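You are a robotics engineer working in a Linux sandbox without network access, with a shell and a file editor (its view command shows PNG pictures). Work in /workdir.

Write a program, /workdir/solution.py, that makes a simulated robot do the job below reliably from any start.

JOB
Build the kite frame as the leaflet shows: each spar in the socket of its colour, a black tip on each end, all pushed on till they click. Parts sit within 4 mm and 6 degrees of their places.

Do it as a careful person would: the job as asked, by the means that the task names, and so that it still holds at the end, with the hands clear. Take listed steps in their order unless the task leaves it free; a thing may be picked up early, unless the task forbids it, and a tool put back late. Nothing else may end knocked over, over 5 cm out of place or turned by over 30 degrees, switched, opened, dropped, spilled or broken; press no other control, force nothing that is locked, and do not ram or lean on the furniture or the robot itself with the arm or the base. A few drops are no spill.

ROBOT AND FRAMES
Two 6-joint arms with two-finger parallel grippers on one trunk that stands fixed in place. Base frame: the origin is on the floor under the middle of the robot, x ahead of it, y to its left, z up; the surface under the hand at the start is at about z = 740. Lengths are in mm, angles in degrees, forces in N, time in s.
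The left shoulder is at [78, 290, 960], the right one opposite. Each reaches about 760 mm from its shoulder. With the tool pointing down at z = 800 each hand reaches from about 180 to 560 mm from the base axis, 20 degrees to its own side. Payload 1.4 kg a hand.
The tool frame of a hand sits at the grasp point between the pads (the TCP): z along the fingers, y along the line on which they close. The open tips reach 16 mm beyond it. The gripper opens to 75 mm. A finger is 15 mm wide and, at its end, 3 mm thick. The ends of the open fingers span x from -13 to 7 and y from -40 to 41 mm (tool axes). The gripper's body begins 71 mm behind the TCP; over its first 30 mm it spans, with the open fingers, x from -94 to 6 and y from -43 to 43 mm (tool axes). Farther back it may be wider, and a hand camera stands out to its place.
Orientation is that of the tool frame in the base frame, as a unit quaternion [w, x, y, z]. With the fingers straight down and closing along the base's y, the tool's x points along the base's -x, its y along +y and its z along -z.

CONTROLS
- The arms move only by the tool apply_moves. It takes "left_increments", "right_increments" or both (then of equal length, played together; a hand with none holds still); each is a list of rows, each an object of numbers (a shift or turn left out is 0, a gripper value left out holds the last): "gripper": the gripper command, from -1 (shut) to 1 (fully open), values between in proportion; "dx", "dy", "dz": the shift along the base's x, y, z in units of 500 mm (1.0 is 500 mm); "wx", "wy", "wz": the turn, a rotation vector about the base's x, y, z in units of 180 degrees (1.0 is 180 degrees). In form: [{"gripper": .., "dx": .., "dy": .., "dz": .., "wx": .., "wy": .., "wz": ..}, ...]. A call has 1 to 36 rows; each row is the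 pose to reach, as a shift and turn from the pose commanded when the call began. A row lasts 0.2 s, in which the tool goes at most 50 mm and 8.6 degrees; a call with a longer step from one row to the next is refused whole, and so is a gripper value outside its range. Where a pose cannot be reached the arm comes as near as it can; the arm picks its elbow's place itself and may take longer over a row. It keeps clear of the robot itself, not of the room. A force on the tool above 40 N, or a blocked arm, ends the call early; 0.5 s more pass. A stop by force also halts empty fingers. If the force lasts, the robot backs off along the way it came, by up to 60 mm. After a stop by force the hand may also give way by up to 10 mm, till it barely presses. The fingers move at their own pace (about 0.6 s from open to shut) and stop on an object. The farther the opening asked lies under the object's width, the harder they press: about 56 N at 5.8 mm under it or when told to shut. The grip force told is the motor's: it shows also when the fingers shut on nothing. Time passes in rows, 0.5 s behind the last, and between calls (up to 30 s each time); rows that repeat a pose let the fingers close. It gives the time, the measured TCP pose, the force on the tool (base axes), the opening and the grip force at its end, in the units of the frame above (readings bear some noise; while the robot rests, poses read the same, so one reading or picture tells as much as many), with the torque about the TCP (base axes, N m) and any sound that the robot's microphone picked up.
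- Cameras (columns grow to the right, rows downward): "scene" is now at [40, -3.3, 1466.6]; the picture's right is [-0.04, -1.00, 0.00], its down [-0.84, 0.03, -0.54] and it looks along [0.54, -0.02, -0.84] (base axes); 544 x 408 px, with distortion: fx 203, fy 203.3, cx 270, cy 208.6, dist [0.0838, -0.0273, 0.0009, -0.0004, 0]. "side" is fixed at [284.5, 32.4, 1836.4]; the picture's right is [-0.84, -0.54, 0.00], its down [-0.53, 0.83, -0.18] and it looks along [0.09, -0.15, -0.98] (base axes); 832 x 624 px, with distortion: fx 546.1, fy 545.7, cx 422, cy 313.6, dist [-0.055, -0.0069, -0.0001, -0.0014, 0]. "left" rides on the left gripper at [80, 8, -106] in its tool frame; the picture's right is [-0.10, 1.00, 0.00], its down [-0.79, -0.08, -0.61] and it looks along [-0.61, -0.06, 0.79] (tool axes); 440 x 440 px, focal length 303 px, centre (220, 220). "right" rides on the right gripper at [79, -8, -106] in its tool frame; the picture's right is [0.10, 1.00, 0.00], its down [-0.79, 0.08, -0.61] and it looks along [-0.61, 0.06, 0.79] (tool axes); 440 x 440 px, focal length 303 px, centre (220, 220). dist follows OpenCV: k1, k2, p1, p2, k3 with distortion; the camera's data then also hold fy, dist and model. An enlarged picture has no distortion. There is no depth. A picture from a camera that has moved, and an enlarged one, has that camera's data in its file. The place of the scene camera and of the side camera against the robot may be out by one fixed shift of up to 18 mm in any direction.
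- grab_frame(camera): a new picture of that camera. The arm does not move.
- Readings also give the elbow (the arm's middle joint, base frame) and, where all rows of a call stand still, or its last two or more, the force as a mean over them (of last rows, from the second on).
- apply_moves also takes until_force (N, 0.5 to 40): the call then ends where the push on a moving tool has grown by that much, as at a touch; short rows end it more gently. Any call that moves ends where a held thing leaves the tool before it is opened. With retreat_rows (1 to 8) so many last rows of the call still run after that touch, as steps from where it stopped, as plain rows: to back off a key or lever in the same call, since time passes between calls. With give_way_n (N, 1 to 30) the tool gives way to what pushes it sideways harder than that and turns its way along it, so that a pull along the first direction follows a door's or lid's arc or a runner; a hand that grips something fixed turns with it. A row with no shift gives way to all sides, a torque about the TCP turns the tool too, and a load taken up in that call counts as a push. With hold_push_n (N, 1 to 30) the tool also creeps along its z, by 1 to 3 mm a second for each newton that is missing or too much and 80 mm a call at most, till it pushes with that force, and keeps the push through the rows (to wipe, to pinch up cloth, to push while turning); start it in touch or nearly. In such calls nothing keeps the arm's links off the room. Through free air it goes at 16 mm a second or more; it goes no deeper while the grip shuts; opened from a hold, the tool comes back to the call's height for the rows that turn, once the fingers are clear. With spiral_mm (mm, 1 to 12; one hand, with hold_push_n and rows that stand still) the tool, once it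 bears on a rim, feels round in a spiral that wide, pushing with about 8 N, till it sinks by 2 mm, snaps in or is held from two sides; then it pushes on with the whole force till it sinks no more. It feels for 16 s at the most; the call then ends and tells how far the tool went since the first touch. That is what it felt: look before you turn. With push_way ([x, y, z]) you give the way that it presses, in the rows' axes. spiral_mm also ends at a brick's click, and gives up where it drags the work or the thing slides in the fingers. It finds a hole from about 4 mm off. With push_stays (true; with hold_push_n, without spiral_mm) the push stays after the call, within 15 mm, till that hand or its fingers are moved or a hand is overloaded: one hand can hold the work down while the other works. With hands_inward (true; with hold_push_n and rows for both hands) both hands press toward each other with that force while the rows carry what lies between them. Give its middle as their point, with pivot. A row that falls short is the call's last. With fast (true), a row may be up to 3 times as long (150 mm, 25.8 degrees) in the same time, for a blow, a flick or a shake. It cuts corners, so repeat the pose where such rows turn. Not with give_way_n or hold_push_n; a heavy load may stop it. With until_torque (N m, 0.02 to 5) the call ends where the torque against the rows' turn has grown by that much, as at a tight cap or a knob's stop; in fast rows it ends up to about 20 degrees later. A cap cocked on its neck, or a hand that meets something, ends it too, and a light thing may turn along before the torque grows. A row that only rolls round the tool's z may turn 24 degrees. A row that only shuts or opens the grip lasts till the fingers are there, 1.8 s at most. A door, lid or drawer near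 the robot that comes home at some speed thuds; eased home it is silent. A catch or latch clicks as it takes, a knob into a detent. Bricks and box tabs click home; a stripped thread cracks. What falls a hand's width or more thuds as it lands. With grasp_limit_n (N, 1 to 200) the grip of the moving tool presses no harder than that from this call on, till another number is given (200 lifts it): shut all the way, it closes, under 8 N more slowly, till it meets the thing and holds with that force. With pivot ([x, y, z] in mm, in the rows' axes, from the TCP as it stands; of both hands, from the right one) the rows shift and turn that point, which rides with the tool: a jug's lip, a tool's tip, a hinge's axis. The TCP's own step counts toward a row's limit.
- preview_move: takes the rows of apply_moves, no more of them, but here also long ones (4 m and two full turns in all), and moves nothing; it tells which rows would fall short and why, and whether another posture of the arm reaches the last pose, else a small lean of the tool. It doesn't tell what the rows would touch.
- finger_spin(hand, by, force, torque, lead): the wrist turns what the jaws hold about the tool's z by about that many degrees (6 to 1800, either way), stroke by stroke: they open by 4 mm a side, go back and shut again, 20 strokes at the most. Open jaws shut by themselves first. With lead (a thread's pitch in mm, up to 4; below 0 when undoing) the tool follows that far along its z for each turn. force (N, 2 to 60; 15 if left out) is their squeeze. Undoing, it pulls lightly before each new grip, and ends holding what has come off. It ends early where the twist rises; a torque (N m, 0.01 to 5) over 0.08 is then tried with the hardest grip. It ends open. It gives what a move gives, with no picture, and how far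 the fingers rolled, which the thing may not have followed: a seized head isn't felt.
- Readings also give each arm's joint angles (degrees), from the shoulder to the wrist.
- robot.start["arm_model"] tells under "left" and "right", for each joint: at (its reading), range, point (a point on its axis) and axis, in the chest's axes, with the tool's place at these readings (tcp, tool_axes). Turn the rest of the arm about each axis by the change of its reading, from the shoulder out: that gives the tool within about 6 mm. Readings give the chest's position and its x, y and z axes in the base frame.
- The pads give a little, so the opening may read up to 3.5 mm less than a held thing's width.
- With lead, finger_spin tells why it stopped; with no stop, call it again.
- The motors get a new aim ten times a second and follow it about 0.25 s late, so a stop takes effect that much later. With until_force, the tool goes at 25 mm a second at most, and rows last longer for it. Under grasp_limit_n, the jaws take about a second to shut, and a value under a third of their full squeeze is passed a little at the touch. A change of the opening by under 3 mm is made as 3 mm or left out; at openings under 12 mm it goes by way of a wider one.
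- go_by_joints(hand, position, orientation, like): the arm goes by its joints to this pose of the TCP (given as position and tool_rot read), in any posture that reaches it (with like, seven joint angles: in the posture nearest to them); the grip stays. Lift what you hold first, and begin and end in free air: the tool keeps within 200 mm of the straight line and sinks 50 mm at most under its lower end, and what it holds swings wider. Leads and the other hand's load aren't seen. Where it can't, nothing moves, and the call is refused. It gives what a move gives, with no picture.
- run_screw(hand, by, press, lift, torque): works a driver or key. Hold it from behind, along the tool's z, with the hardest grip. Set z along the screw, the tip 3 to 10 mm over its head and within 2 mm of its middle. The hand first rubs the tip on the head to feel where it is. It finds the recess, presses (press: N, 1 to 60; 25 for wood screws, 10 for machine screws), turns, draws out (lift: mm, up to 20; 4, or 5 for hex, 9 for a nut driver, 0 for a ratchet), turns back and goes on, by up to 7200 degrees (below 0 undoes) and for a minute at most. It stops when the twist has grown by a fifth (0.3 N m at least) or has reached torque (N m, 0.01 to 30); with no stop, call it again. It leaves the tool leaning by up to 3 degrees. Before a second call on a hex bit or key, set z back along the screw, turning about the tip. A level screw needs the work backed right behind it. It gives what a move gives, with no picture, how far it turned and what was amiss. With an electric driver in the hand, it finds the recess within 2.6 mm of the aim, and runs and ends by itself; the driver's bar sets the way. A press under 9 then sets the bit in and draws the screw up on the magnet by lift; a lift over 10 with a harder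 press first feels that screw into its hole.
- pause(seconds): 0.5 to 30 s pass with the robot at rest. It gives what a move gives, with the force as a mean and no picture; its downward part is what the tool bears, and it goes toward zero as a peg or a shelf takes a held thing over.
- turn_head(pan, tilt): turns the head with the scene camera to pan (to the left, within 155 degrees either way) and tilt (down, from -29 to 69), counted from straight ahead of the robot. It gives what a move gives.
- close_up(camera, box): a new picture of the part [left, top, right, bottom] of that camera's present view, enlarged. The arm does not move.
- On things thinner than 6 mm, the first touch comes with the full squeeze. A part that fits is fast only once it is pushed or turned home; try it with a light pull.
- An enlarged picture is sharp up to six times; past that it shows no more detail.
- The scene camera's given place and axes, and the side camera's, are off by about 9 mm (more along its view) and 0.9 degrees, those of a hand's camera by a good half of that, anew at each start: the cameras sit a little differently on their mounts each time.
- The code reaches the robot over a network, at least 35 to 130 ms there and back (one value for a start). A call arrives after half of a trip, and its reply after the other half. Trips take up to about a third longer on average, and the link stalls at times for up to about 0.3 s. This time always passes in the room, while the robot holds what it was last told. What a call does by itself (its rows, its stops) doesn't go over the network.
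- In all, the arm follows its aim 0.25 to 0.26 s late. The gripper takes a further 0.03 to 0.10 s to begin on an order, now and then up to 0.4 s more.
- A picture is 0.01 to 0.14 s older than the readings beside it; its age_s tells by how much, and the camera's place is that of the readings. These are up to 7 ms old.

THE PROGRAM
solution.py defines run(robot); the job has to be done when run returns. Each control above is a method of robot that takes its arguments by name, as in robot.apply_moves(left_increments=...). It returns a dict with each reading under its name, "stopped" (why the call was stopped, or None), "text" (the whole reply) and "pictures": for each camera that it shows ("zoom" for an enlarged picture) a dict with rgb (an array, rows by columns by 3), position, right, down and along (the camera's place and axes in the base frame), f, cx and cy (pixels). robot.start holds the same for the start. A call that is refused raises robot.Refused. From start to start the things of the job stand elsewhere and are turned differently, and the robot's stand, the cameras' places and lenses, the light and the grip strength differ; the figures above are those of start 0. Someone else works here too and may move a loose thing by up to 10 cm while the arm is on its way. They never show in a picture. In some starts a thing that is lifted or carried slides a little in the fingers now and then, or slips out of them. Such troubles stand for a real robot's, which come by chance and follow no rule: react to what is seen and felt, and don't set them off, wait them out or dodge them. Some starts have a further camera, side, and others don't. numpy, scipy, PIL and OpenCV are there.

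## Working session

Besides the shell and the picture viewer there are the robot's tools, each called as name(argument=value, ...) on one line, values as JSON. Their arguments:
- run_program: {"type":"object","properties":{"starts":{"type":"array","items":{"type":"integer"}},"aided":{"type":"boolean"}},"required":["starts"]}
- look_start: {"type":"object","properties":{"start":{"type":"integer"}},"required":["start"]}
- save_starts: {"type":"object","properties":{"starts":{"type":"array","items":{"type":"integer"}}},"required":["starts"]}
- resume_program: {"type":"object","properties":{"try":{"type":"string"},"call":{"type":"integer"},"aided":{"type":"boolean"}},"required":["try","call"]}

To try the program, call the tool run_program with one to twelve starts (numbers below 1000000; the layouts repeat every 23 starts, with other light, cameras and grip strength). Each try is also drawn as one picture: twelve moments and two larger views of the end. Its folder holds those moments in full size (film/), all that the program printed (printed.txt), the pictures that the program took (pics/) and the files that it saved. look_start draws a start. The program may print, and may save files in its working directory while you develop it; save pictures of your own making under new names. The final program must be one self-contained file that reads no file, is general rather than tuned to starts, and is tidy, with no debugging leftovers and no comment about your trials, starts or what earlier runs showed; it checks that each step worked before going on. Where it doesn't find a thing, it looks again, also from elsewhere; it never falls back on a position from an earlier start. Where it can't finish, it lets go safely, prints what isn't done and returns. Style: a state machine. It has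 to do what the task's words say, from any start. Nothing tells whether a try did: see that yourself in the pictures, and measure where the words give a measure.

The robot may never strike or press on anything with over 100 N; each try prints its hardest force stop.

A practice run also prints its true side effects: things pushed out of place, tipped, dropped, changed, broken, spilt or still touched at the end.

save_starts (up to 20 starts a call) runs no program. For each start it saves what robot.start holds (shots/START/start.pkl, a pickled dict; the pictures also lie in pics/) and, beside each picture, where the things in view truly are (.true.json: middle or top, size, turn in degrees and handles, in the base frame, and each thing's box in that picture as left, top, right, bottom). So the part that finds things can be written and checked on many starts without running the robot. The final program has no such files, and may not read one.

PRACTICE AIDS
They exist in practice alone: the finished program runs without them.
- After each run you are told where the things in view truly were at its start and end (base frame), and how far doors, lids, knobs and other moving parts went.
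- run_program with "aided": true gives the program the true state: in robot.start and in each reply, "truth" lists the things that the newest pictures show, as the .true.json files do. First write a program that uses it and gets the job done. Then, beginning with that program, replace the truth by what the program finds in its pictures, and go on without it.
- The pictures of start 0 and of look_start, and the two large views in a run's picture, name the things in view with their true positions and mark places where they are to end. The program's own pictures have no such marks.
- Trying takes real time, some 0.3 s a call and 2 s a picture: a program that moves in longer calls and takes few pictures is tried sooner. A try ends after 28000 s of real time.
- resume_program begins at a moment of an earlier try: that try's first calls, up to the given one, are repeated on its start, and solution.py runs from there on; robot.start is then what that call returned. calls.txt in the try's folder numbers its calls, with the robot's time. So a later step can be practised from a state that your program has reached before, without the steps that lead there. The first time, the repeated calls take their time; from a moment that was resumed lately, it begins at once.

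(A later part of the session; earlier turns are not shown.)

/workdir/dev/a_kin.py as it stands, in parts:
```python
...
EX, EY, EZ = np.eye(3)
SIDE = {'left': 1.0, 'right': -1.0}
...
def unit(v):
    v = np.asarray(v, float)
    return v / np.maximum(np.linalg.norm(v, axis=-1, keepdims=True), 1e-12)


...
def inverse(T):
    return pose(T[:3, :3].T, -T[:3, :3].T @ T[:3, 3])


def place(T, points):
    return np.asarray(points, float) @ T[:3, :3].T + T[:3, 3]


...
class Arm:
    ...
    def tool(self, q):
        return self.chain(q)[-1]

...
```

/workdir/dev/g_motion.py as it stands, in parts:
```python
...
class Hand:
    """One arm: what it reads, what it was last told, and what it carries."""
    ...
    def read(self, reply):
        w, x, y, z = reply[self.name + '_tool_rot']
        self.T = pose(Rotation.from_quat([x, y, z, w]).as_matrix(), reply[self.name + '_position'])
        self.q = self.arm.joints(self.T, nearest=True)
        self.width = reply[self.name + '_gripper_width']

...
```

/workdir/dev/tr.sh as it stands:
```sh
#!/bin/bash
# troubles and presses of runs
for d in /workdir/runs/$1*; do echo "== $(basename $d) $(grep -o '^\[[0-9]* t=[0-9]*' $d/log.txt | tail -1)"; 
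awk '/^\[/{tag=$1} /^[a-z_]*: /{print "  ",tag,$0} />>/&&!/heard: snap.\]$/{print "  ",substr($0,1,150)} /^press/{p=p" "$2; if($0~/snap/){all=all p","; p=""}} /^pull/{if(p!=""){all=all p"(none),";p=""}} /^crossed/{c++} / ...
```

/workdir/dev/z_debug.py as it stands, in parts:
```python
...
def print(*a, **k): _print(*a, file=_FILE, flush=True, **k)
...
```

run_program(starts=[129,131,134,135,136,137,138,139,140,141,142,143])

```text
start 129: the program ran to its end; ended at 927 s after 456 calls; force stops 0; side effects: none; picture: runs/033_start129/film.png
truly, at the start (base frame, mm): centre cross middle [467.0, 402.0, 757.0], turned 172.0 degrees; yellow spar middle [525.0, -57.0, 759.0], turned -112.0 degrees; spar tip middle [634.0, 410.0, 761.0], turned -19.0 degrees; blue spar middle [546.0, -28.0, 759.0], turned -112.0 degrees; spar tip middle [511.0, -267.0, 761.0], turned -18.0 degrees; red spar middle [558.0, 3.0, 759.0], turned -112.0 degrees; spar tip middle [676.0, 395.0, 761.0], turned -19.0 degrees; green spar middle [520.0, -91.0, 759.0], turned -112.0 degrees; spar tip middle [553.0, -281.0, 761.0], turned -18.0 degrees; tip board middle [531.0, -275.0, 748.0], turned -108.0 degrees
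truly, at the end (base frame, mm): centre cross middle [446.0, 240.0, 757.0], turned 78.0 degrees; yellow spar middle [430.0, 167.0, 748.0], turned 168.0 degrees; spar tip middle [502.0, 492.0, 747.0], turned 158.0 degrees; blue spar middle [476.0, 373.0, 748.0], turned 168.0 degrees; spar tip middle [620.0, 202.0, 748.0], turned -102.0 degrees; red spar middle [352.0, 261.0, 748.0], turned -102.0 degrees; spar tip middle [418.0, 110.0, 748.0], turned 168.0 degrees; green spar middle [541.0, 219.0, 748.0], turned -103.0 degrees; spar tip middle [272.0, 278.0, 748.0], turned 78.0 degrees; tip board middle [530.0, -274.0, 748.0], turned -107.0 degrees
1 recoveries; The kite frame is built.

start 131: the program ran to its end; ended at 867 s after 434 calls; force stops 0; side effects: none; picture: runs/033_start131/film.png
truly, at the start (base frame, mm): centre cross middle [462.0, 163.0, 757.0], turned 68.0 degrees; yellow spar middle [595.0, -27.0, 759.0], turned -113.0 degrees; spar tip middle [634.0, 449.0, 761.0], turned -39.0 degrees; blue spar middle [616.0, 1.0, 759.0], turned -113.0 degrees; spar tip middle [460.0, -305.0, 761.0], turned 32.0 degrees; red spar middle [630.0, 32.0, 759.0], turned -113.0 degrees; spar tip middle [668.0, 422.0, 761.0], turned -39.0 degrees; green spar middle [590.0, -61.0, 759.0], turned -113.0 degrees; spar tip middle [497.0, -282.0, 761.0], turned 32.0 degrees; tip board middle [478.0, -295.0, 748.0], turned -58.0 degrees
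truly, at the end (base frame, mm): centre cross middle [447.0, 236.0, 757.0], turned -109.0 degrees; yellow spar middle [471.0, 306.0, 748.0], turned 161.0 degrees; spar tip middle [490.0, 362.0, 748.0], turned -19.0 degrees; blue spar middle [402.0, 107.0, 748.0], turned -19.0 degrees; spar tip middle [278.0, 294.0, 748.0], turned 71.0 degrees; red spar middle [538.0, 205.0, 748.0], turned -110.0 degrees; spar tip middle [362.0, -8.0, 747.0], turned 161.0 degrees; green spar middle [355.0, 268.0, 748.0], turned 71.0 degrees; spar tip middle [615.0, 178.0, 748.0], turned -109.0 degrees; tip board middle [478.0, -295.0, 748.0], turned -58.0 degrees
1 recoveries; The kite frame is built.

start 134: the program ran to its end; ended at 1116 s after 548 calls; force stops 0; side effects: none; picture: runs/033_start134/film.png
truly, at the start (base frame, mm): centre cross middle [495.0, 170.0, 757.0], turned 162.0 degrees; yellow spar middle [662.0, -8.0, 759.0], turned -57.0 degrees; spar tip middle [528.0, 429.0, 761.0], turned -23.0 degrees; blue spar middle [651.0, 25.0, 759.0], turned -57.0 degrees; spar tip middle [485.0, -151.0, 761.0], turned 6.0 degrees; red spar middle [632.0, 54.0, 759.0], turned -57.0 degrees; spar tip middle [569.0, 412.0, 761.0], turned -23.0 degrees; green spar middle [688.0, -32.0, 759.0], turned -57.0 degrees; spar tip middle [529.0, -147.0, 761.0], turned 6.0 degrees; tip board middle [547.0, 420.0, 748.0], turned -113.0 degrees; tip board middle [506.0, -150.0, 748.0], turned -84.0 degrees
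truly, at the end (base frame, mm): centre cross middle [426.0, 257.0, 757.0], turned 18.0 degrees; yellow spar middle [356.0, 235.0, 748.0], turned -73.0 degrees; spar tip middle [672.0, 336.0, 747.0], turned -72.0 degrees; blue spar middle [556.0, 299.0, 748.0], turned 108.0 degrees; spar tip middle [480.0, 88.0, 748.0], turned -162.0 degrees; red spar middle [397.0, 350.0, 748.0], turned -162.0 degrees; spar tip middle [299.0, 217.0, 748.0], turned 108.0 degrees; green spar middle [456.0, 165.0, 748.0], turned -163.0 degrees; spar tip middle [372.0, 427.0, 748.0], turned 18.0 degrees; tip board middle [547.0, 422.0, 748.0], turned -112.0 degrees; tip board middle [505.0, -153.0, 748.0], turned -85.0 degrees
4 recoveries; The kite frame is built.

start 135: the program ran to its end; ended at 916 s after 447 calls; force stops 0; side effects: none; picture: runs/033_start135/film.png
truly, at the start (base frame, mm): centre cross middle [515.0, 474.0, 757.0], turned -88.0 degrees; yellow spar middle [467.0, -176.0, 759.0], turned -97.0 degrees; spar tip middle [617.0, 298.0, 761.0], turned 10.0 degrees; blue spar middle [480.0, -143.0, 759.0], turned -97.0 degrees; spar tip middle [621.0, -328.0, 761.0], turned 34.0 degrees; red spar middle [485.0, -110.0, 759.0], turned -97.0 degrees; spar tip middle [660.0, 305.0, 761.0], turned 10.0 degrees; green spar middle [472.0, -211.0, 759.0], turned -97.0 degrees; spar tip middle [658.0, -304.0, 761.0], turned 34.0 degrees; spar rest middle [469.0, -158.0, 750.0], turned -97.0 degrees; tip board middle [639.0, -317.0, 748.0], turned -56.0 degrees; tip board middle [638.0, 300.0, 748.0], turned -80.0 degrees
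truly, at the end (base frame, mm): centre cross middle [385.0, 274.0, 757.0], turned -29.0 degrees; yellow spar middle [320.0, 310.0, 748.0], turned -119.0 degrees; spar tip middle [611.0, 150.0, 747.0], turned -119.0 degrees; blue spar middle [505.0, 208.0, 748.0], turned 62.0 degrees; spar tip middle [299.0, 118.0, 748.0], turned 151.0 degrees; red spar middle [431.0, 359.0, 748.0], turned 151.0 degrees; spar tip middle [268.0, 338.0, 748.0], turned 61.0 degrees; green spar middle [338.0, 189.0, 748.0], turned 151.0 degrees; spar tip middle [470.0, 430.0, 748.0], turned -29.0 degrees; spar rest middle [467.0, -168.0, 750.0], turned -96.0 degrees; tip board middle [634.0, 304.0, 748.0], turned -79.0 degrees; tip board middle [637.0, -316.0, 748.0], turned -58.0 degrees
1 recoveries; The kite frame is built.

start 136: the program ran to its end; ended at 902 s after 445 calls; force stops 0; side effects: none; picture: runs/033_start136/film.png
truly, at the start (base frame, mm): centre cross middle [464.0, 189.0, 757.0], turned -97.0 degrees; yellow spar middle [514.0, -116.0, 759.0], turned -57.0 degrees; spar tip middle [641.0, 338.0, 761.0], turned 36.0 degrees; blue spar middle [503.0, -83.0, 759.0], turned -57.0 degrees; spar tip middle [579.0, -328.0, 761.0], turned 10.0 degrees; red spar middle [484.0, -54.0, 759.0], turned -57.0 degrees; spar tip middle [677.0, 363.0, 761.0], turned 36.0 degrees; green spar middle [540.0, -140.0, 759.0], turned -57.0 degrees; spar tip middle [623.0, -320.0, 761.0], turned 10.0 degrees; tip board middle [600.0, -325.0, 748.0], turned -80.0 degrees; tip board middle [659.0, 349.0, 748.0], turned -54.0 degrees; spar rest middle [504.0, -101.0, 750.0], turned -57.0 degrees
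truly, at the end (base frame, mm): centre cross middle [443.0, 197.0, 757.0], turned 73.0 degrees; yellow spar middle [421.0, 126.0, 748.0], turned -18.0 degrees; spar tip middle [403.0, 70.0, 748.0], turned 163.0 degrees; blue spar middle [483.0, 328.0, 748.0], turned 163.0 degrees; spar tip middle [613.0, 144.0, 748.0], turned -107.0 degrees; red spar middle [350.0, 226.0, 748.0], turned -107.0 degrees; spar tip middle [519.0, 444.0, 747.0], turned -17.0 degrees; green spar middle [535.0, 169.0, 748.0], turned -108.0 degrees; spar tip middle [273.0, 250.0, 748.0], turned 73.0 degrees; tip board middle [599.0, -325.0, 748.0], turned -80.0 degrees; spar rest middle [505.0, -103.0, 750.0], turned -57.0 degrees
1 recoveries; The kite frame is built.

start 137: the program ran to its end; ended at 941 s after 464 calls; force stops 0; side effects: none; picture: runs/033_start137/film.png
truly, at the start (base frame, mm): centre cross middle [557.0, 133.0, 757.0], turned 84.0 degrees; yellow spar middle [578.0, -227.0, 759.0], turned -114.0 degrees; spar tip middle [505.0, 346.0, 761.0], turned -23.0 degrees; blue spar middle [600.0, -200.0, 759.0], turned -114.0 degrees; spar tip middle [651.0, -443.0, 761.0], turned -12.0 degrees; red spar middle [613.0, -169.0, 759.0], turned -114.0 degrees; spar tip middle [545.0, 329.0, 761.0], turned -23.0 degrees; green spar middle [572.0, -262.0, 759.0], turned -114.0 degrees; spar tip middle [694.0, -452.0, 761.0], turned -12.0 degrees; tip board middle [524.0, 337.0, 748.0], turned -113.0 degrees
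truly, at the end (base frame, mm): centre cross middle [422.0, 118.0, 757.0], turned 29.0 degrees; yellow spar middle [357.0, 82.0, 748.0], turned -61.0 degrees; spar tip middle [306.0, 53.0, 748.0], turned 119.0 degrees; blue spar middle [541.0, 185.0, 748.0], turned 120.0 degrees; spar tip middle [509.0, -37.0, 748.0], turned -151.0 degrees; red spar middle [375.0, 203.0, 748.0], turned -151.0 degrees; spar tip middle [647.0, 245.0, 747.0], turned -61.0 degrees; green spar middle [469.0, 34.0, 748.0], turned -151.0 degrees; spar tip middle [335.0, 274.0, 748.0], turned 29.0 degrees; tip board middle [524.0, 338.0, 748.0], turned -112.0 degrees; spar rest middle [581.0, -215.0, 750.0], turned -114.0 degrees
3 recoveries; The kite frame is built.

start 138: the program ran to its end; ended at 936 s after 468 calls; force stops 0; side effects: none; picture: runs/033_start138/film.png
truly, at the start (base frame, mm): centre cross middle [531.0, 52.0, 757.0], turned 156.0 degrees; yellow spar middle [510.0, -218.0, 759.0], turned -123.0 degrees; spar tip middle [385.0, 340.0, 761.0], turned 12.0 degrees; blue spar middle [536.0, -194.0, 759.0], turned -123.0 degrees; spar tip middle [405.0, -394.0, 761.0], turned 22.0 degrees; red spar middle [554.0, -166.0, 759.0], turned -123.0 degrees; spar tip middle [428.0, 350.0, 761.0], turned 12.0 degrees; green spar middle [499.0, -252.0, 759.0], turned -123.0 degrees; spar tip middle [445.0, -378.0, 761.0], turned 22.0 degrees; tip board middle [425.0, -387.0, 748.0], turned -68.0 degrees; tip board middle [406.0, 344.0, 748.0], turned -77.0 degrees; spar rest middle [520.0, -203.0, 750.0], turned -123.0 degrees
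truly, at the end (base frame, mm): centre cross middle [384.0, 121.0, 757.0], turned 43.0 degrees; yellow spar middle [330.0, 70.0, 748.0], turned -47.0 degrees; spar tip middle [287.0, 30.0, 748.0], turned 134.0 degrees; blue spar middle [484.0, 215.0, 748.0], turned 134.0 degrees; spar tip middle [506.0, -9.0, 748.0], turned -137.0 degrees; red spar middle [318.0, 191.0, 748.0], turned -137.0 degrees; spar tip middle [572.0, 298.0, 747.0], turned -47.0 degrees; green spar middle [450.0, 51.0, 748.0], turned -137.0 degrees; spar tip middle [262.0, 251.0, 748.0], turned 43.0 degrees; tip board middle [404.0, 347.0, 748.0], turned -78.0 degrees; tip board middle [424.0, -388.0, 748.0], turned -69.0 degrees; spar rest middle [517.0, -205.0, 750.0], turned -123.0 degrees
2 recoveries; The kite frame is built.

start 139: the program ran to its end; ended at 906 s after 464 calls; force stops 0; side effects: none; picture: runs/033_start139/film.png
truly, at the start (base frame, mm): centre cross middle [412.0, 388.0, 757.0], turned 82.0 degrees; yellow spar middle [426.0, -213.0, 759.0], turned -85.0 degrees; spar tip middle [550.0, 265.0, 761.0], turned -28.0 degrees; blue spar middle [433.0, -178.0, 759.0], turned -85.0 degrees; spar tip middle [387.0, -389.0, 761.0], turned 34.0 degrees; red spar middle [430.0, -144.0, 759.0], turned -85.0 degrees; spar tip middle [589.0, 244.0, 761.0], turned -28.0 degrees; green spar middle [438.0, -246.0, 759.0], turned -85.0 degrees; spar tip middle [424.0, -365.0, 761.0], turned 34.0 degrees; tip board middle [405.0, -378.0, 748.0], turned -56.0 degrees; tip board middle [568.0, 254.0, 748.0], turned -118.0 degrees; spar rest middle [425.0, -195.0, 750.0], turned -85.0 degrees
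truly, at the end (base frame, mm): centre cross middle [405.0, 181.0, 757.0], turned -18.0 degrees; yellow spar middle [335.0, 204.0, 748.0], turned -108.0 degrees; spar tip middle [651.0, 101.0, 747.0], turned -108.0 degrees; blue spar middle [535.0, 139.0, 748.0], turned 72.0 degrees; spar tip middle [460.0, 351.0, 748.0], turned -18.0 degrees; red spar middle [435.0, 273.0, 748.0], turned 162.0 degrees; spar tip middle [279.0, 223.0, 748.0], turned 72.0 degrees; green spar middle [375.0, 89.0, 748.0], turned 162.0 degrees; spar tip middle [350.0, 12.0, 748.0], turned 162.0 degrees; tip board middle [407.0, -380.0, 748.0], turned -55.0 degrees; spar rest middle [426.0, -209.0, 750.0], turned -84.0 degrees; tip board middle [567.0, 255.0, 748.0], turned -118.0 degrees
0 recoveries; The kite frame is built.

start 140: the program ran to its end; ended at 964 s after 478 calls; force stops 0; side effects: none; picture: runs/033_start140/film.png
truly, at the start (base frame, mm): centre cross middle [511.0, 92.0, 757.0], turned 126.0 degrees; yellow spar middle [521.0, -275.0, 759.0], turned -74.0 degrees; spar tip middle [583.0, 273.0, 761.0], turned 27.0 degrees; blue spar middle [520.0, -239.0, 759.0], turned -74.0 degrees; spar tip middle [470.0, -409.0, 761.0], turned -28.0 degrees; red spar middle [510.0, -207.0, 759.0], turned -74.0 degrees; spar tip middle [622.0, 293.0, 761.0], turned 27.0 degrees; green spar middle [539.0, -305.0, 759.0], turned -74.0 degrees; spar tip middle [509.0, -429.0, 761.0], turned -28.0 degrees; tip board middle [489.0, -419.0, 748.0], turned -118.0 degrees; spar rest middle [516.0, -258.0, 750.0], turned -74.0 degrees; tip board middle [602.0, 282.0, 748.0], turned -63.0 degrees
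truly, at the end (base frame, mm): centre cross middle [365.0, 237.0, 757.0], turned -33.0 degrees; yellow spar middle [303.0, 278.0, 748.0], turned -123.0 degrees; spar tip middle [253.0, 310.0, 748.0], turned 57.0 degrees; blue spar middle [480.0, 163.0, 748.0], turned 57.0 degrees; spar tip middle [268.0, 88.0, 748.0], turned 147.0 degrees; red spar middle [418.0, 318.0, 748.0], turned 147.0 degrees; spar tip middle [581.0, 96.0, 747.0], turned -123.0 degrees; green spar middle [312.0, 156.0, 748.0], turned -33.0 degrees; spar tip middle [462.0, 387.0, 748.0], turned -33.0 degrees; tip board middle [489.0, -418.0, 748.0], turned -118.0 degrees; spar rest middle [516.0, -258.0, 750.0], turned -73.0 degrees; tip board middle [601.0, 281.0, 748.0], turned -62.0 degrees
1 recoveries; The kite frame is built.

start 141: the program ran to its end; ended at 896 s after 460 calls; force stops 0; side effects: none; picture: runs/033_start141/film.png
truly, at the start (base frame, mm): centre cross middle [472.0, 199.0, 757.0], turned 151.0 degrees; yellow spar middle [629.0, -189.0, 759.0], turned -67.0 degrees; spar tip middle [682.0, 425.0, 761.0], turned -38.0 degrees; blue spar middle [624.0, -154.0, 759.0], turned -67.0 degrees; spar tip middle [435.0, -254.0, 761.0], turned -15.0 degrees; red spar middle [611.0, -123.0, 759.0], turned -67.0 degrees; spar tip middle [716.0, 398.0, 761.0], turned -38.0 degrees; green spar middle [650.0, -217.0, 759.0], turned -67.0 degrees; spar tip middle [478.0, -265.0, 761.0], turned -15.0 degrees; tip board middle [455.0, -260.0, 748.0], turned -105.0 degrees
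truly, at the end (base frame, mm): centre cross middle [423.0, 259.0, 757.0], turned -26.0 degrees; yellow spar middle [357.0, 292.0, 748.0], turned 64.0 degrees; spar tip middle [654.0, 144.0, 747.0], turned -116.0 degrees; blue spar middle [545.0, 198.0, 748.0], turned 64.0 degrees; spar tip middle [344.0, 99.0, 748.0], turned 154.0 degrees; red spar middle [466.0, 345.0, 748.0], turned 154.0 degrees; spar tip middle [304.0, 318.0, 748.0], turned 64.0 degrees; green spar middle [380.0, 172.0, 748.0], turned 153.0 degrees; spar tip middle [502.0, 418.0, 748.0], turned -26.0 degrees; tip board middle [456.0, -258.0, 748.0], turned -105.0 degrees
0 recoveries; The kite frame is built.

start 142: the program ran to its end; ended at 911 s after 454 calls; force stops 0; side effects: none; picture: runs/033_start142/film.png
truly, at the start (base frame, mm): centre cross middle [560.0, 129.0, 757.0], turned -8.0 degrees; yellow spar middle [470.0, -46.0, 759.0], turned -77.0 degrees; spar tip middle [546.0, 377.0, 761.0], turned 26.0 degrees; blue spar middle [471.0, -11.0, 759.0], turned -77.0 degrees; spar tip middle [598.0, -257.0, 761.0], turned 28.0 degrees; red spar middle [463.0, 22.0, 759.0], turned -77.0 degrees; spar tip middle [585.0, 397.0, 761.0], turned 26.0 degrees; green spar middle [486.0, -77.0, 759.0], turned -77.0 degrees; spar tip middle [636.0, -236.0, 761.0], turned 28.0 degrees; tip board middle [565.0, 386.0, 748.0], turned -63.0 degrees; spar rest middle [466.0, -29.0, 750.0], turned -77.0 degrees; tip board middle [617.0, -248.0, 748.0], turned -62.0 degrees
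truly, at the end (base frame, mm): centre cross middle [408.0, 298.0, 757.0], turned -17.0 degrees; yellow spar middle [337.0, 320.0, 748.0], turned -107.0 degrees; spar tip middle [654.0, 221.0, 747.0], turned 68.0 degrees; blue spar middle [538.0, 257.0, 748.0], turned 73.0 degrees; spar tip middle [355.0, 128.0, 748.0], turned 163.0 degrees; red spar middle [437.0, 391.0, 748.0], turned 163.0 degrees; spar tip middle [281.0, 338.0, 748.0], turned 73.0 degrees; green spar middle [379.0, 206.0, 748.0], turned -17.0 degrees; spar tip middle [461.0, 468.0, 748.0], turned -17.0 degrees; tip board middle [565.0, 383.0, 748.0], turned -63.0 degrees; tip board middle [618.0, -249.0, 748.0], turned -62.0 degrees
1 recoveries; The kite frame is built.

start 143: the program ran to its end; ended at 1053 s after 534 calls; force stops 0; side effects: none; picture: runs/033_start143/film.png
truly, at the start (base frame, mm): centre cross middle [423.0, 20.0, 757.0], turned -149.0 degrees; yellow spar middle [475.0, -197.0, 759.0], turned -68.0 degrees; spar tip middle [440.0, 366.0, 761.0], turned -31.0 degrees; blue spar middle [471.0, -162.0, 759.0], turned -68.0 degrees; spar tip middle [446.0, -396.0, 761.0], turned 3.0 degrees; red spar middle [458.0, -131.0, 759.0], turned -68.0 degrees; spar tip middle [477.0, 343.0, 761.0], turned -31.0 degrees; green spar middle [497.0, -225.0, 759.0], turned -68.0 degrees; spar tip middle [490.0, -393.0, 761.0], turned 3.0 degrees; tip board middle [468.0, -396.0, 748.0], turned -87.0 degrees; tip board middle [457.0, 354.0, 748.0], turned -121.0 degrees; spar rest middle [468.0, -181.0, 750.0], turned -68.0 degrees
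truly, at the end (base frame, mm): centre cross middle [443.0, 137.0, 757.0], turned 44.0 degrees; yellow spar middle [389.0, 85.0, 748.0], turned 137.0 degrees; spar tip middle [347.0, 44.0, 748.0], turned 134.0 degrees; blue spar middle [541.0, 231.0, 748.0], turned 134.0 degrees; spar tip middle [566.0, 8.0, 748.0], turned -136.0 degrees; red spar middle [376.0, 206.0, 748.0], turned -136.0 degrees; spar tip middle [629.0, 315.0, 747.0], turned -45.0 degrees; green spar middle [510.0, 67.0, 748.0], turned -136.0 degrees; spar tip middle [319.0, 265.0, 748.0], turned 44.0 degrees; tip board middle [456.0, 353.0, 748.0], turned -120.0 degrees; tip board middle [467.0, -397.0, 748.0], turned -86.0 degrees; spar rest middle [469.0, -181.0, 750.0], turned -68.0 degrees
5 recoveries; The kite frame is built.
```

```bash
cd /workdir/dev; ./tr.sh 033 | grep -v "hardest press" | cut -c1-170; python3 t43.py 033 | cut -c1-200; cat /workdir/runs/033*143/printed.txt | head; ls /workdir/runs/033*143 | grep -v job_
```

```text
== 033_start129 [455 t=924
   [294 press: the part has not clicked
   The kite frame is built.
   presses:  19, 19, 19, 19, 23 26 29 the 23, 23, 23, 23, crossings 9 close_ins 24
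== 033_start131 [433 t=864
   [64 pick: a pose is out of reach
      >> 319 None ['heard: pop']
      >> 328 None ['heard: snap, snap']
   The kite frame is built.
   presses:  19, 19, 19, 19, 23, 23, 23, 23, crossings 10 close_ins 24
== 033_start134 [547 t=1114
   [70 pick: the fingers stopped at 14.1 mm on the red
   [321 press: the part has not clicked
   [426 press: the part has not clicked
   [450 press: the part has not clicked
      >> 533 stopped in row 13 (left hand): the arm was blocked; the commanded pose is now the measured one ['heard: pop', 'stopped in row 13 (left hand)
      >> 536 None ['heard: snap, snap']
   The kite frame is built.
   presses:  19, 19, 19, 19, 23 26 29 the 23, 23, 23 26 29 the 23 26 29 the 23 26, 23 26 29 23, crossings 12 close_ins 38
== 033_start135 [446 t=914
   [288 pick: the tip does not lie as expected
   The kite frame is built.
   presses:  19, 19, 19, 19, 23, 23, 23, 23, crossings 9 close_ins 24
== 033_start136 [444 t=899
   [313 press: the part has not clicked
   The kite frame is built.
   presses:  19, 19, 19, 19, 23, 23 26 29 the 23, 23, 23, crossings 9 close_ins 24
== 033_start137 [463 t=938
   [176 pick: a pose is out of reach
   [324 present: the seat is not seen
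   [334 present: the seat is not seen
   The kite frame is built.
   presses:  19, 19, 19, 19, 23, 23, 23, 23, crossings 10 close_ins 25
== 033_start138 [467 t=933
   [70 inspect: the tip is not where it was seen
   [359 pick: the tip does not lie as expected
   The kite frame is built.
   presses:  19, 19, 19, 19, 23, 23, 23, 23, crossings 8 close_ins 22
== 033_start139 [463 t=904
   The kite frame is built.
   presses:  19, 19, 19, 19, 23, 23, 23, 23, crossings 12 close_ins 36
== 033_start140 [477 t=962
      >> 289 stopped in row 19 (left hand): the held thing left the tool; the commanded pose is now the measured one ['heard: thud', 'stopped in row 19 (
   [288 pick: a move was cut short: stopped in row 19 (left hand): the held thing left the tool; the commanded pose is now the measured one
   The kite frame is built.
   presses:  19, 19, 19, 19, 23 26 29, 23, 23, 23, crossings 10 close_ins 36
== 033_start141 [459 t=893
   The kite frame is built.
   presses:  19, 19, 19, 19, 23, 23, 23, 23, crossings 9 close_ins 27
== 033_start142 [453 t=909
   [251 present: the seat is not seen
   The kite frame is built.
   presses:  19, 19, 19, 19, 23, 23, 23, 23, crossings 10 close_ins 27
== 033_start143 [533 t=1050
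   [258 pick: the tip does not lie as expected
   [265 inspect: the tip is not where it was seen
   [306 press: the part has not clicked
      >> 314 None ['heard: pop']
   [331 press: the part has not clicked
      >> 338 None ['heard: pop']
      >> 356 None ['heard: snap, snap']
   [449 press: the part has not clicked
   The kite frame is built.
   presses:  19, 19, 19, 19, 23 26 29 the 23 26 29 the 23, 23, 23 26 29 the 23 26, 23, crossings 12 close_ins 33
5 recoveries; The kite frame is built.
calls.txt
film
film.png
log.txt
pics
printed.txt
solution.py
start.pkl
tracks.pklTraceback (most recent call last):
  File "/workdir/dev/t43.py", line 17, in <module>
    elif l.startswith('press'): c['dr'].append(v()-seen); c['n']+=1
                                               ~^^
  File "/workdir/dev/t43.py", line 9, in <lambda>
    v=lambda:np.array(re.search(r'\[([^\]]*)\]',l).group(1).split(),float)
                      ^^^^^^^^^^^^^^^^^^^^^^^^^^^^^^^^^^
AttributeError: 'NoneType' object has no attribute 'group'
```

View /workdir/runs/033_start143/film.png

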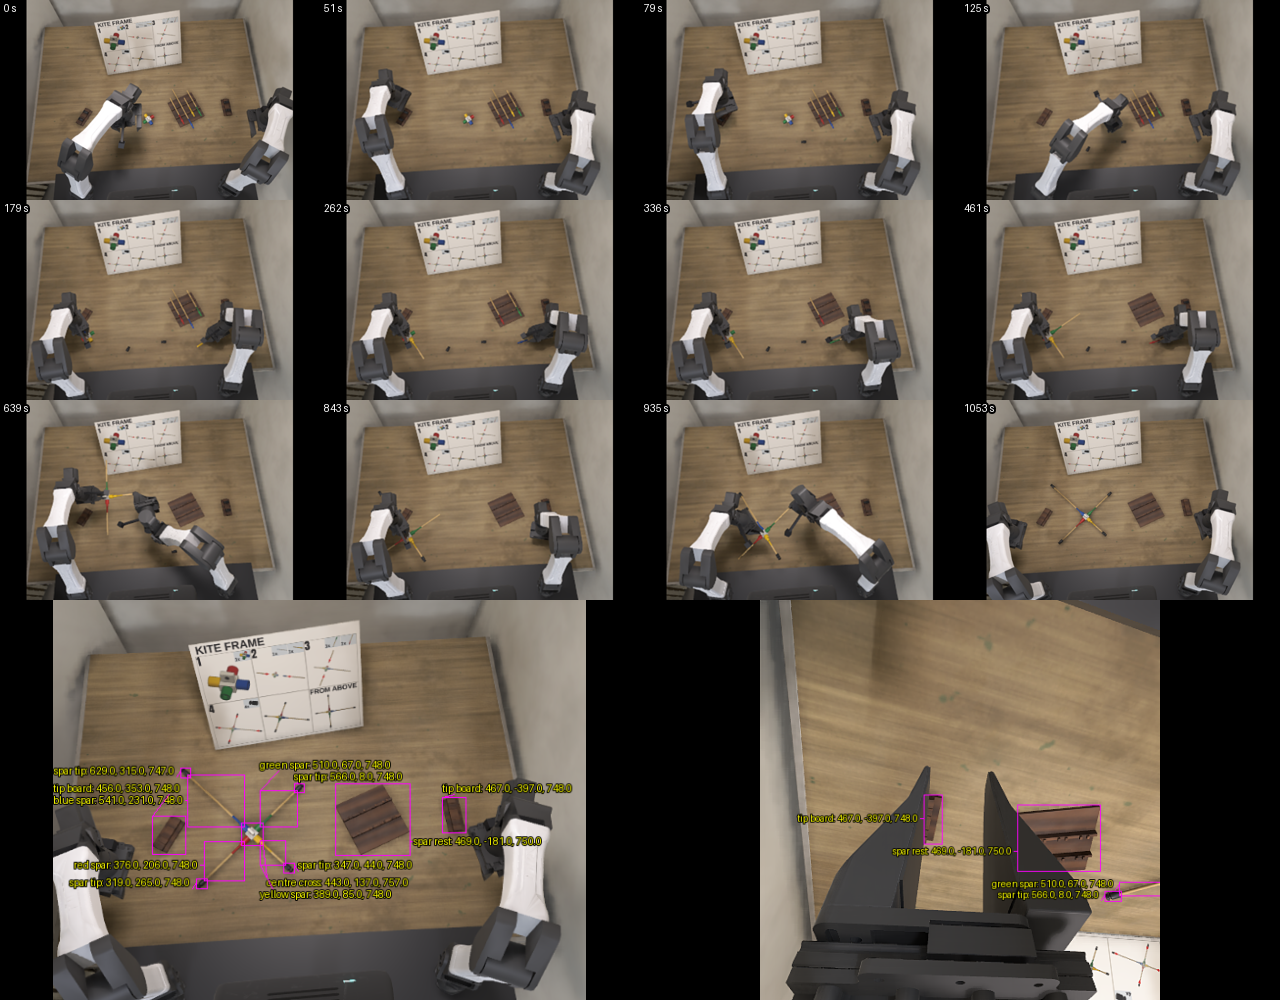

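```bash
cd /workdir/dev; sed -i "s/elif l.startswith('press'):/elif l.startswith('press '):/" t43.py; python3 t43.py 033 | cut -c1-250; for s in 129 134 136 143; do echo == $s; awk '/release/{k++} k>=4' /workdir/runs/033*$s/log.txt | grep -E "^(crossed|in |seen|press|back)|heard: pop|release" | awk '{printf "%s | ", $0} /release|clicked/{print ""}' | sed 's/  */ /g' | grep -A1 "clicked" | cut -c1-420; done
```

```text
0 12 cross 1.00 close 3.0 scatter med 0.7 p90 1.2 drift [-0.9 -0.1  0.1] [0.2 0.4 0.3] pivot [0.1 0.3 0.5 0.6 1.9]
1 12 cross 1.08 close 3.1 scatter med 0.7 p90 2.0 drift [-1.6  0.2 -0.3] [0.9 0.4 0.5] pivot [0.  0.1 0.2 0.2 0.3]
2 12 cross 1.83 close 5.2 scatter med 0.6 p90 2.7 drift [-1.2 -0.  -0.3] [0.3 0.3 0.2] pivot [0.  0.2 0.2 0.2 0.2]
3 12 cross 1.00 close 2.8 scatter med 0.6 p90 0.9 drift [-1.7  0.5 -0.3] [0.6 0.3 0.3] pivot [0.1 0.2 1.  2.1 2.9]
4 12 cross 1.58 close 4.4 scatter med 1.3 p90 2.5 drift [-1.6 -0.1  0.1] [2.3 0.5 0.4] pivot [0.1 0.2 0.3 0.3 0.7]
       033_start129 [-0.2  0.  -0.5] [-0.3  0.1 -0.6] [-0.5  0.6 -1.2] [-1.3  0.  -0.4]
       033_start134 [ 0.1 -0.5 -0.4] [-0.3 -0.7 -0.4] [-0.2 -0.4 -0.1] [-1.2 -0.3  0.1]
       033_start140 [-0.8  0.   0.3] [-1.1  0.5  0.1] [-3.2  0.6 -0.6]
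       033_start143 [-1.6  0.5 -0.2] [-2.2  0.6 -0.1] [-2.4  0.9 -0.4] [-7.  -3.   3.2] [-6.2 -2.7  2.8] [-6.2 -3.   2.9] [-1.6 -3.   0.5]
5 12 cross 1.17 close 3.2 scatter med 0.6 p90 1.4 drift [-1.3 -0.4  0.2] [0.6 0.9 1.1] pivot [0.1 0.2 0.4 0.5 1.4]
       033_start136 [-0.6  0.9 -0.1] [-0.6  0.9  0.2] [0.  0.9 0.9] [-1.  -0.3 -0.2]
6 12 cross 1.33 close 4.2 scatter med 0.9 p90 1.8 drift [-1.  -0.3 -0.4] [0.5 0.5 0.4] pivot [0.  0.1 0.2 0.4 0.4]
       033_start134 [-0.3  0.7 -0.6] [-0.5  0.  -0.8] [-0.2 -0.7 -1.1] [-0.1  0.4  0.6] [-0.3 -0.2  0.1] [-0.4 -0.5 -0.4] [-0.3  0.3 -0.8] [-0.9 -1.  -1.1]
       033_start143 [ 0.1 -0.6 -0.2] [-0.2  0.2  0.4] [-0.5  0.1  0.4] [0.  0.  0.6] [-1.  -0.2  0.3]
7 12 cross 1.00 close 2.4 scatter med 0.6 p90 1.2 drift [-1.3  0.3 -0.5] [0.4 0.5 0.7] pivot 
       033_start134 [-0.5  0.3 -0.6] [-0.5  0.5 -0.9] [-1.5 -0.7 -1.1] [-1.8  0.  -2. ]
== 129
crossed [-7.2 2.8 -0.2] | in [-10.7 3.2 0.9] | seen [-10.2 3.6 -0.7] | press 23 [-10.4 3.6 -1.2] | press 26 [-10.5 3.7 -1.3] | press 29 [-10.7 4.2 -1.9] | press: the part has not clicked | 
back [11.1 6. -4.7] | crossed [-7.4 3. 0.1] | in [-10. 3.9 0.4] | seen [-9.5 4.1 -0.8] | press 23 [-10.8 4.1 -1.2] snap | [319 t=647] release | 
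== 134
crossed [-8.9 0.2 -0.3] | in [-12.7 0.8 0. ] | seen [-12.4 1.5 0. ] | press 23 [-12.3 1. -0.4] | press 26 [-12.7 0.8 -0.4] | press 29 [-12.6 1.1 -0.1] | press: the part has not clicked | 
back [ 9.4 1. -5.5] | crossed [-10.6 -0.2 -0.1] | in [-12.7 -0.1 -0.4] | seen [-12.3 1.3 -0.4] | press 23 [-13.5 1. -0.3] snap | [348 t=699] release | 
--
crossed [-8.4 0.3 -0.1] | in [-12.3 0.5 0.6] | seen [-12. 1.7 -0.6] | press 23 [-12.3 2.4 -1.2] | press 26 [-12.5 1.7 -1.4] | press 29 [-12.2 1. -1.7] | press: the part has not clicked | 
back [11. 3.1 -2. ] | crossed [-8. 0.5 0.1] | in [-12.1 0.1 0.5] | seen [-11.5 1.1 -1.1] | press 23 [-11.6 1.5 -0.5] | press 26 [-11.8 0.9 -1. ] | press 29 [-11.9 0.6 -1.5] | press: the part has not clicked | 
back [10.5 2. -2.2] | crossed [-10.2 0.7 0.1] | in [-12.5 0.3 0.9] | seen [-12.3 1.3 -0.7] | press 23 [-12.6 1.6 -1.5] | press 26 [-13.2 0.3 -1.8] snap | [482 t=980] release | 
== 136
crossed [-8.2 0.1 -1.1] | in [-11. 1. -0.3] | seen [-10.8 1.3 -1. ] | press 23 [-11.4 2.2 -1.1] | press 26 [-11.4 2.2 -0.8] | press 29 [-10.8 2.2 -0.1] | press: the part has not clicked | 
back [10.6 2.6 -4.5] | crossed [-4.5 0.5 -0.7] | in [-10.8 2. -0.9] | seen [-10.7 1.6 -0.8] | press 23 [-11.7 1.3 -1. ] snap | [338 t=687] release | 
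== 143
crossed [-3.1 1.3 0.5] | in [-11. 0.2 0.5] | seen [-10.4 -1. 0.1] | press 23 [-12. -0.5 -0.1] | press 26 [-12.6 -0.4 0. ] | press 29 [-12.8 -0.1 -0.3] | press: the part has not clicked | 
back [-5.3 -0.2 -2.2] | >> 314 None ['heard: pop'] | back [22.8 0.4 -6.9] | crossed [-10.9 -0.1 -0.2] | in [-13.3 3.2 1.9] | seen [-12.7 -0.7 0.3] | press 23 [-19.7 -3.7 3.5] | press 26 [-18.9 -3.4 3.1] | press 29 [-18.9 -3.7 3.2] | press: the part has not clicked | 
 >> 338 None ['heard: pop'] | back [ 9.1 -2.5 -2.1] | crossed [-11. 0.4 0.2] | in [-16. 4.1 2.6] | seen [-15.6 -1.4 0.7] | press 23 [-17.2 -4.4 1.2] snap | [356 t=697] release | 
--
crossed [-9.7 0.1 0. ] | in [-12.2 0.5 0.3] | seen [-11.9 0. -0.3] | press 23 [-11.8 -0.6 -0.5] | press 26 [-12.1 0.2 0.1] | press 29 [-12.4 0.1 0.1] | press: the part has not clicked | 
back [11.8 1.3 2.6] | crossed [-7.9 -0.9 0.3] | in [-12.6 -0.1 0.6] | seen [-12.5 -0.6 0.1] | press 23 [-12.5 -0.6 0.7] | press 26 [-13.5 -0.8 0.4] snap | [477 t=940] release | 
```

```bash
cd /workdir/dev; export OMP_NUM_THREADS=1 OPENBLAS_NUM_THREADS=1; cat > t60.py <<'E'
# tilt of the tip against the spar (by the readings) through insertion and press
exec(open('/workdir/dev/vlib.py').read())
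np.set_printoptions(precision=1); out=collections.defaultdict(list)
for d in sorted(sum((glob.glob(f'/workdir/runs/{r}*') for r in sys.argv[1:]),[])):
    D=pickle.load(open(d+'/tracks.pkl','rb')); V,TR,M=D['views'],D['tracks'],D['moves']; st=pickle.load(open(d+'/start.pkl','rb')); H={n:Hand(n,st) for n in SIDE}; k=0
    for i,m in enumerate(M):
        if m['state']=='release' and M[i-1]['state']!='release': k+=1
        if m['state']=='insert' and M[i-1]['state']=='align':
            j=i
            while M[j+1]['state'] in('insert','press'): j+=1
            P=[x for x in M[i:j+1] if x['state']=='press' and len(x['rows']['right'])>3]
            if not P or k<4 : continue
            t=[t for t in TR if t['name']=='end' and V[t['view']]['call']<=m['call']][-1]; v=V[t['view']]
            S=inverse(v['tools']['left'][0])@t['T']; part=inverse(v['tools']['right'][0])@t['others'][1][1]; cam=inverse(v['tools']['right'][0])@v['T']
            def tilt(x):
                L,R=(H[n].arm.tool(x['after'][n][1]) for n in('left','right')); s=L@S; eye=unit(place(inverse(s),(R@cam)[:3,3])*(0,1,1)); a=(inverse(s)@R@part)[:3,0]
                return np.degrees([a@eye,a@np.cross(EX,eye)])
            ok=M[j+1]['state']=='release'
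            out[k].append((d[-3:],ok,len(P),np.array([tilt(x) for x in (M[i-1],M[i],M[i+1],P[0],P[-1])])))
for k in sorted(out):
    A=np.array([r[3] for r in out[k] if r[1] and r[2]==1]); print(k,len(A),'eye',A[...,0].mean(0),A[...,0].std(0),'lat',A[...,1].mean(0),A[...,1].std(0)); print('    last eye',np.sort(A[:,-1,0]))
    for r in out[k]:
        if not(r[1] and r[2]==1): print('   ',r[:3],r[3][:,0],r[3][:,1])
E
python3 t60.py 033 032
```

```text
4 20 eye [-0.3  0.6  2.6  2.2  2.2] [0.5 0.7 0.5 0.7 0.7] lat [-0.  -0.3 -1.  -0.7 -0.7] [0.9 1.  1.  1.  1. ]
    last eye [0.8 1.1 1.2 1.4 1.8 1.9 1.9 2.  2.3 2.3 2.4 2.4 2.5 2.6 2.6 2.7 2.8 2.8 3.2 3.2]
    ('119', False, 3) [-1.1  0.8  0.3 -2.7 -2.7] [-1.6 -2.  -2.5 -0.8 -0.5]
    ('128', True, 2) [-0.7  1.4  2.5  2.2  1.9] [-0.1 -0.7 -1.1 -0.9 -0.6]
    ('129', False, 3) [0.7 0.7 3.2 2.7 2.9] [-1.  -0.9 -1.5 -2.  -2.3]
    ('131', False, 3) [-0.3  0.2  2.4  2.3  2.3] [-0.5 -0.3 -1.3 -1.  -1.1]
    ('129', False, 3) [0.8 1.1 2.7 2.7 2.8] [-0.1 -0.1 -1.2 -1.  -1.2]
    ('134', False, 3) [0.9 1.6 3.5 3.8 3.6] [ 0.1 -0.5 -0.8 -1.1 -1.3]
    ('140', True, 3) [0.  0.8 3.1 3.2 2.5] [-0.2 -0.4 -1.6 -1.4 -1.1]
    ('143', False, 3) [-1.1  0.4  1.4  1.7  1.8] [-1.  -1.4 -2.1 -1.8 -1.8]
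    ('143', False, 3) [-0.9 -0.8  1.4 -0.1 -0.2] [1.4 1.4 0.6 0.5 0.3]
5 22 eye [0.1 0.8 2.7 2.4 2.4] [0.3 0.6 0.4 0.4 0.4] lat [-0.1 -0.2 -0.4 -0.3 -0.3] [0.8 0.9 0.9 1.  1. ]
    last eye [1.4 1.9 1.9 2.  2.1 2.1 2.1 2.2 2.2 2.2 2.2 2.3 2.3 2.4 2.4 2.6 2.6 2.7 2.8 3.  3.  3.4]
    ('129', False, 3) [0.5 1.1 2.9 2.5 2.3] [-1.  -0.7 -0.6 -0.9 -1. ]
    ('131', False, 3) [-0.6  0.8  1.9  1.5  1.3] [-1.3 -1.1 -1.8 -1.7 -1.5]
    ('136', False, 3) [0.  0.6 2.8 2.9 3.7] [0.8 0.8 0.6 0.5 0.8]
6 20 eye [0.1 0.8 2.9 2.6 2.6] [0.3 0.7 0.5 0.6 0.6] lat [ 0.1  0.  -0.5 -0.4 -0.4] [1.1 1.  1.2 1.2 1.2]
    last eye [1.4 1.8 1.9 2.1 2.1 2.2 2.3 2.4 2.5 2.5 2.6 2.7 2.8 2.8 2.9 3.  3.1 3.2 3.2 4. ]
    ('128', False, 3) [-0.5 -0.3  1.7  1.7  1.4] [-0.   0.2  0.   0.2  0.1]
    ('129', False, 3) [0.6 0.9 3.4 2.8 2.6] [-2.2 -2.2 -2.1 -2.4 -2.7]
    ('134', False, 3) [0.1 0.5 2.2 1.9 1.8] [-0.8 -0.5 -0.8 -1.2 -1.2]
    ('134', False, 3) [0.6 1.3 2.3 2.  2.1] [-0.2 -0.1 -0.4 -0.5 -0.4]
    ('134', True, 2) [-0.1  0.1  2.1  1.8  1.7] [-0.5 -0.4 -0.3 -0.7 -0.5]
    ('143', False, 3) [-0.   0.2  2.1  2.2  2.1] [-0.5 -0.5 -0.7 -0.3 -0.2]
    ('143', True, 2) [0.2 0.8 2.3 2.3 2.1] [-0.  -0.   0.1  0.2  0.4]
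7 21 eye [-0.   0.6  2.8  2.5  2.5] [0.2 0.6 0.4 0.3 0.3] lat [ 0.3 -0.  -1.3 -0.9 -0.9] [0.8 1.  0.8 0.8 0.8]
    last eye [1.6 2.2 2.2 2.2 2.2 2.3 2.3 2.3 2.3 2.4 2.4 2.5 2.5 2.6 2.6 2.6 2.7 2.8 2.8 3.  3.3]
    ('129', False, 5) [0.2 0.6 2.7 2.6 2.4] [-0.3 -0.5 -2.3 -1.8 -1.7]
    ('134', True, 5) [0.5 1.6 3.4 3.3 1. ] [ 0.3 -0.5 -1.1 -1.1  1.6]
```

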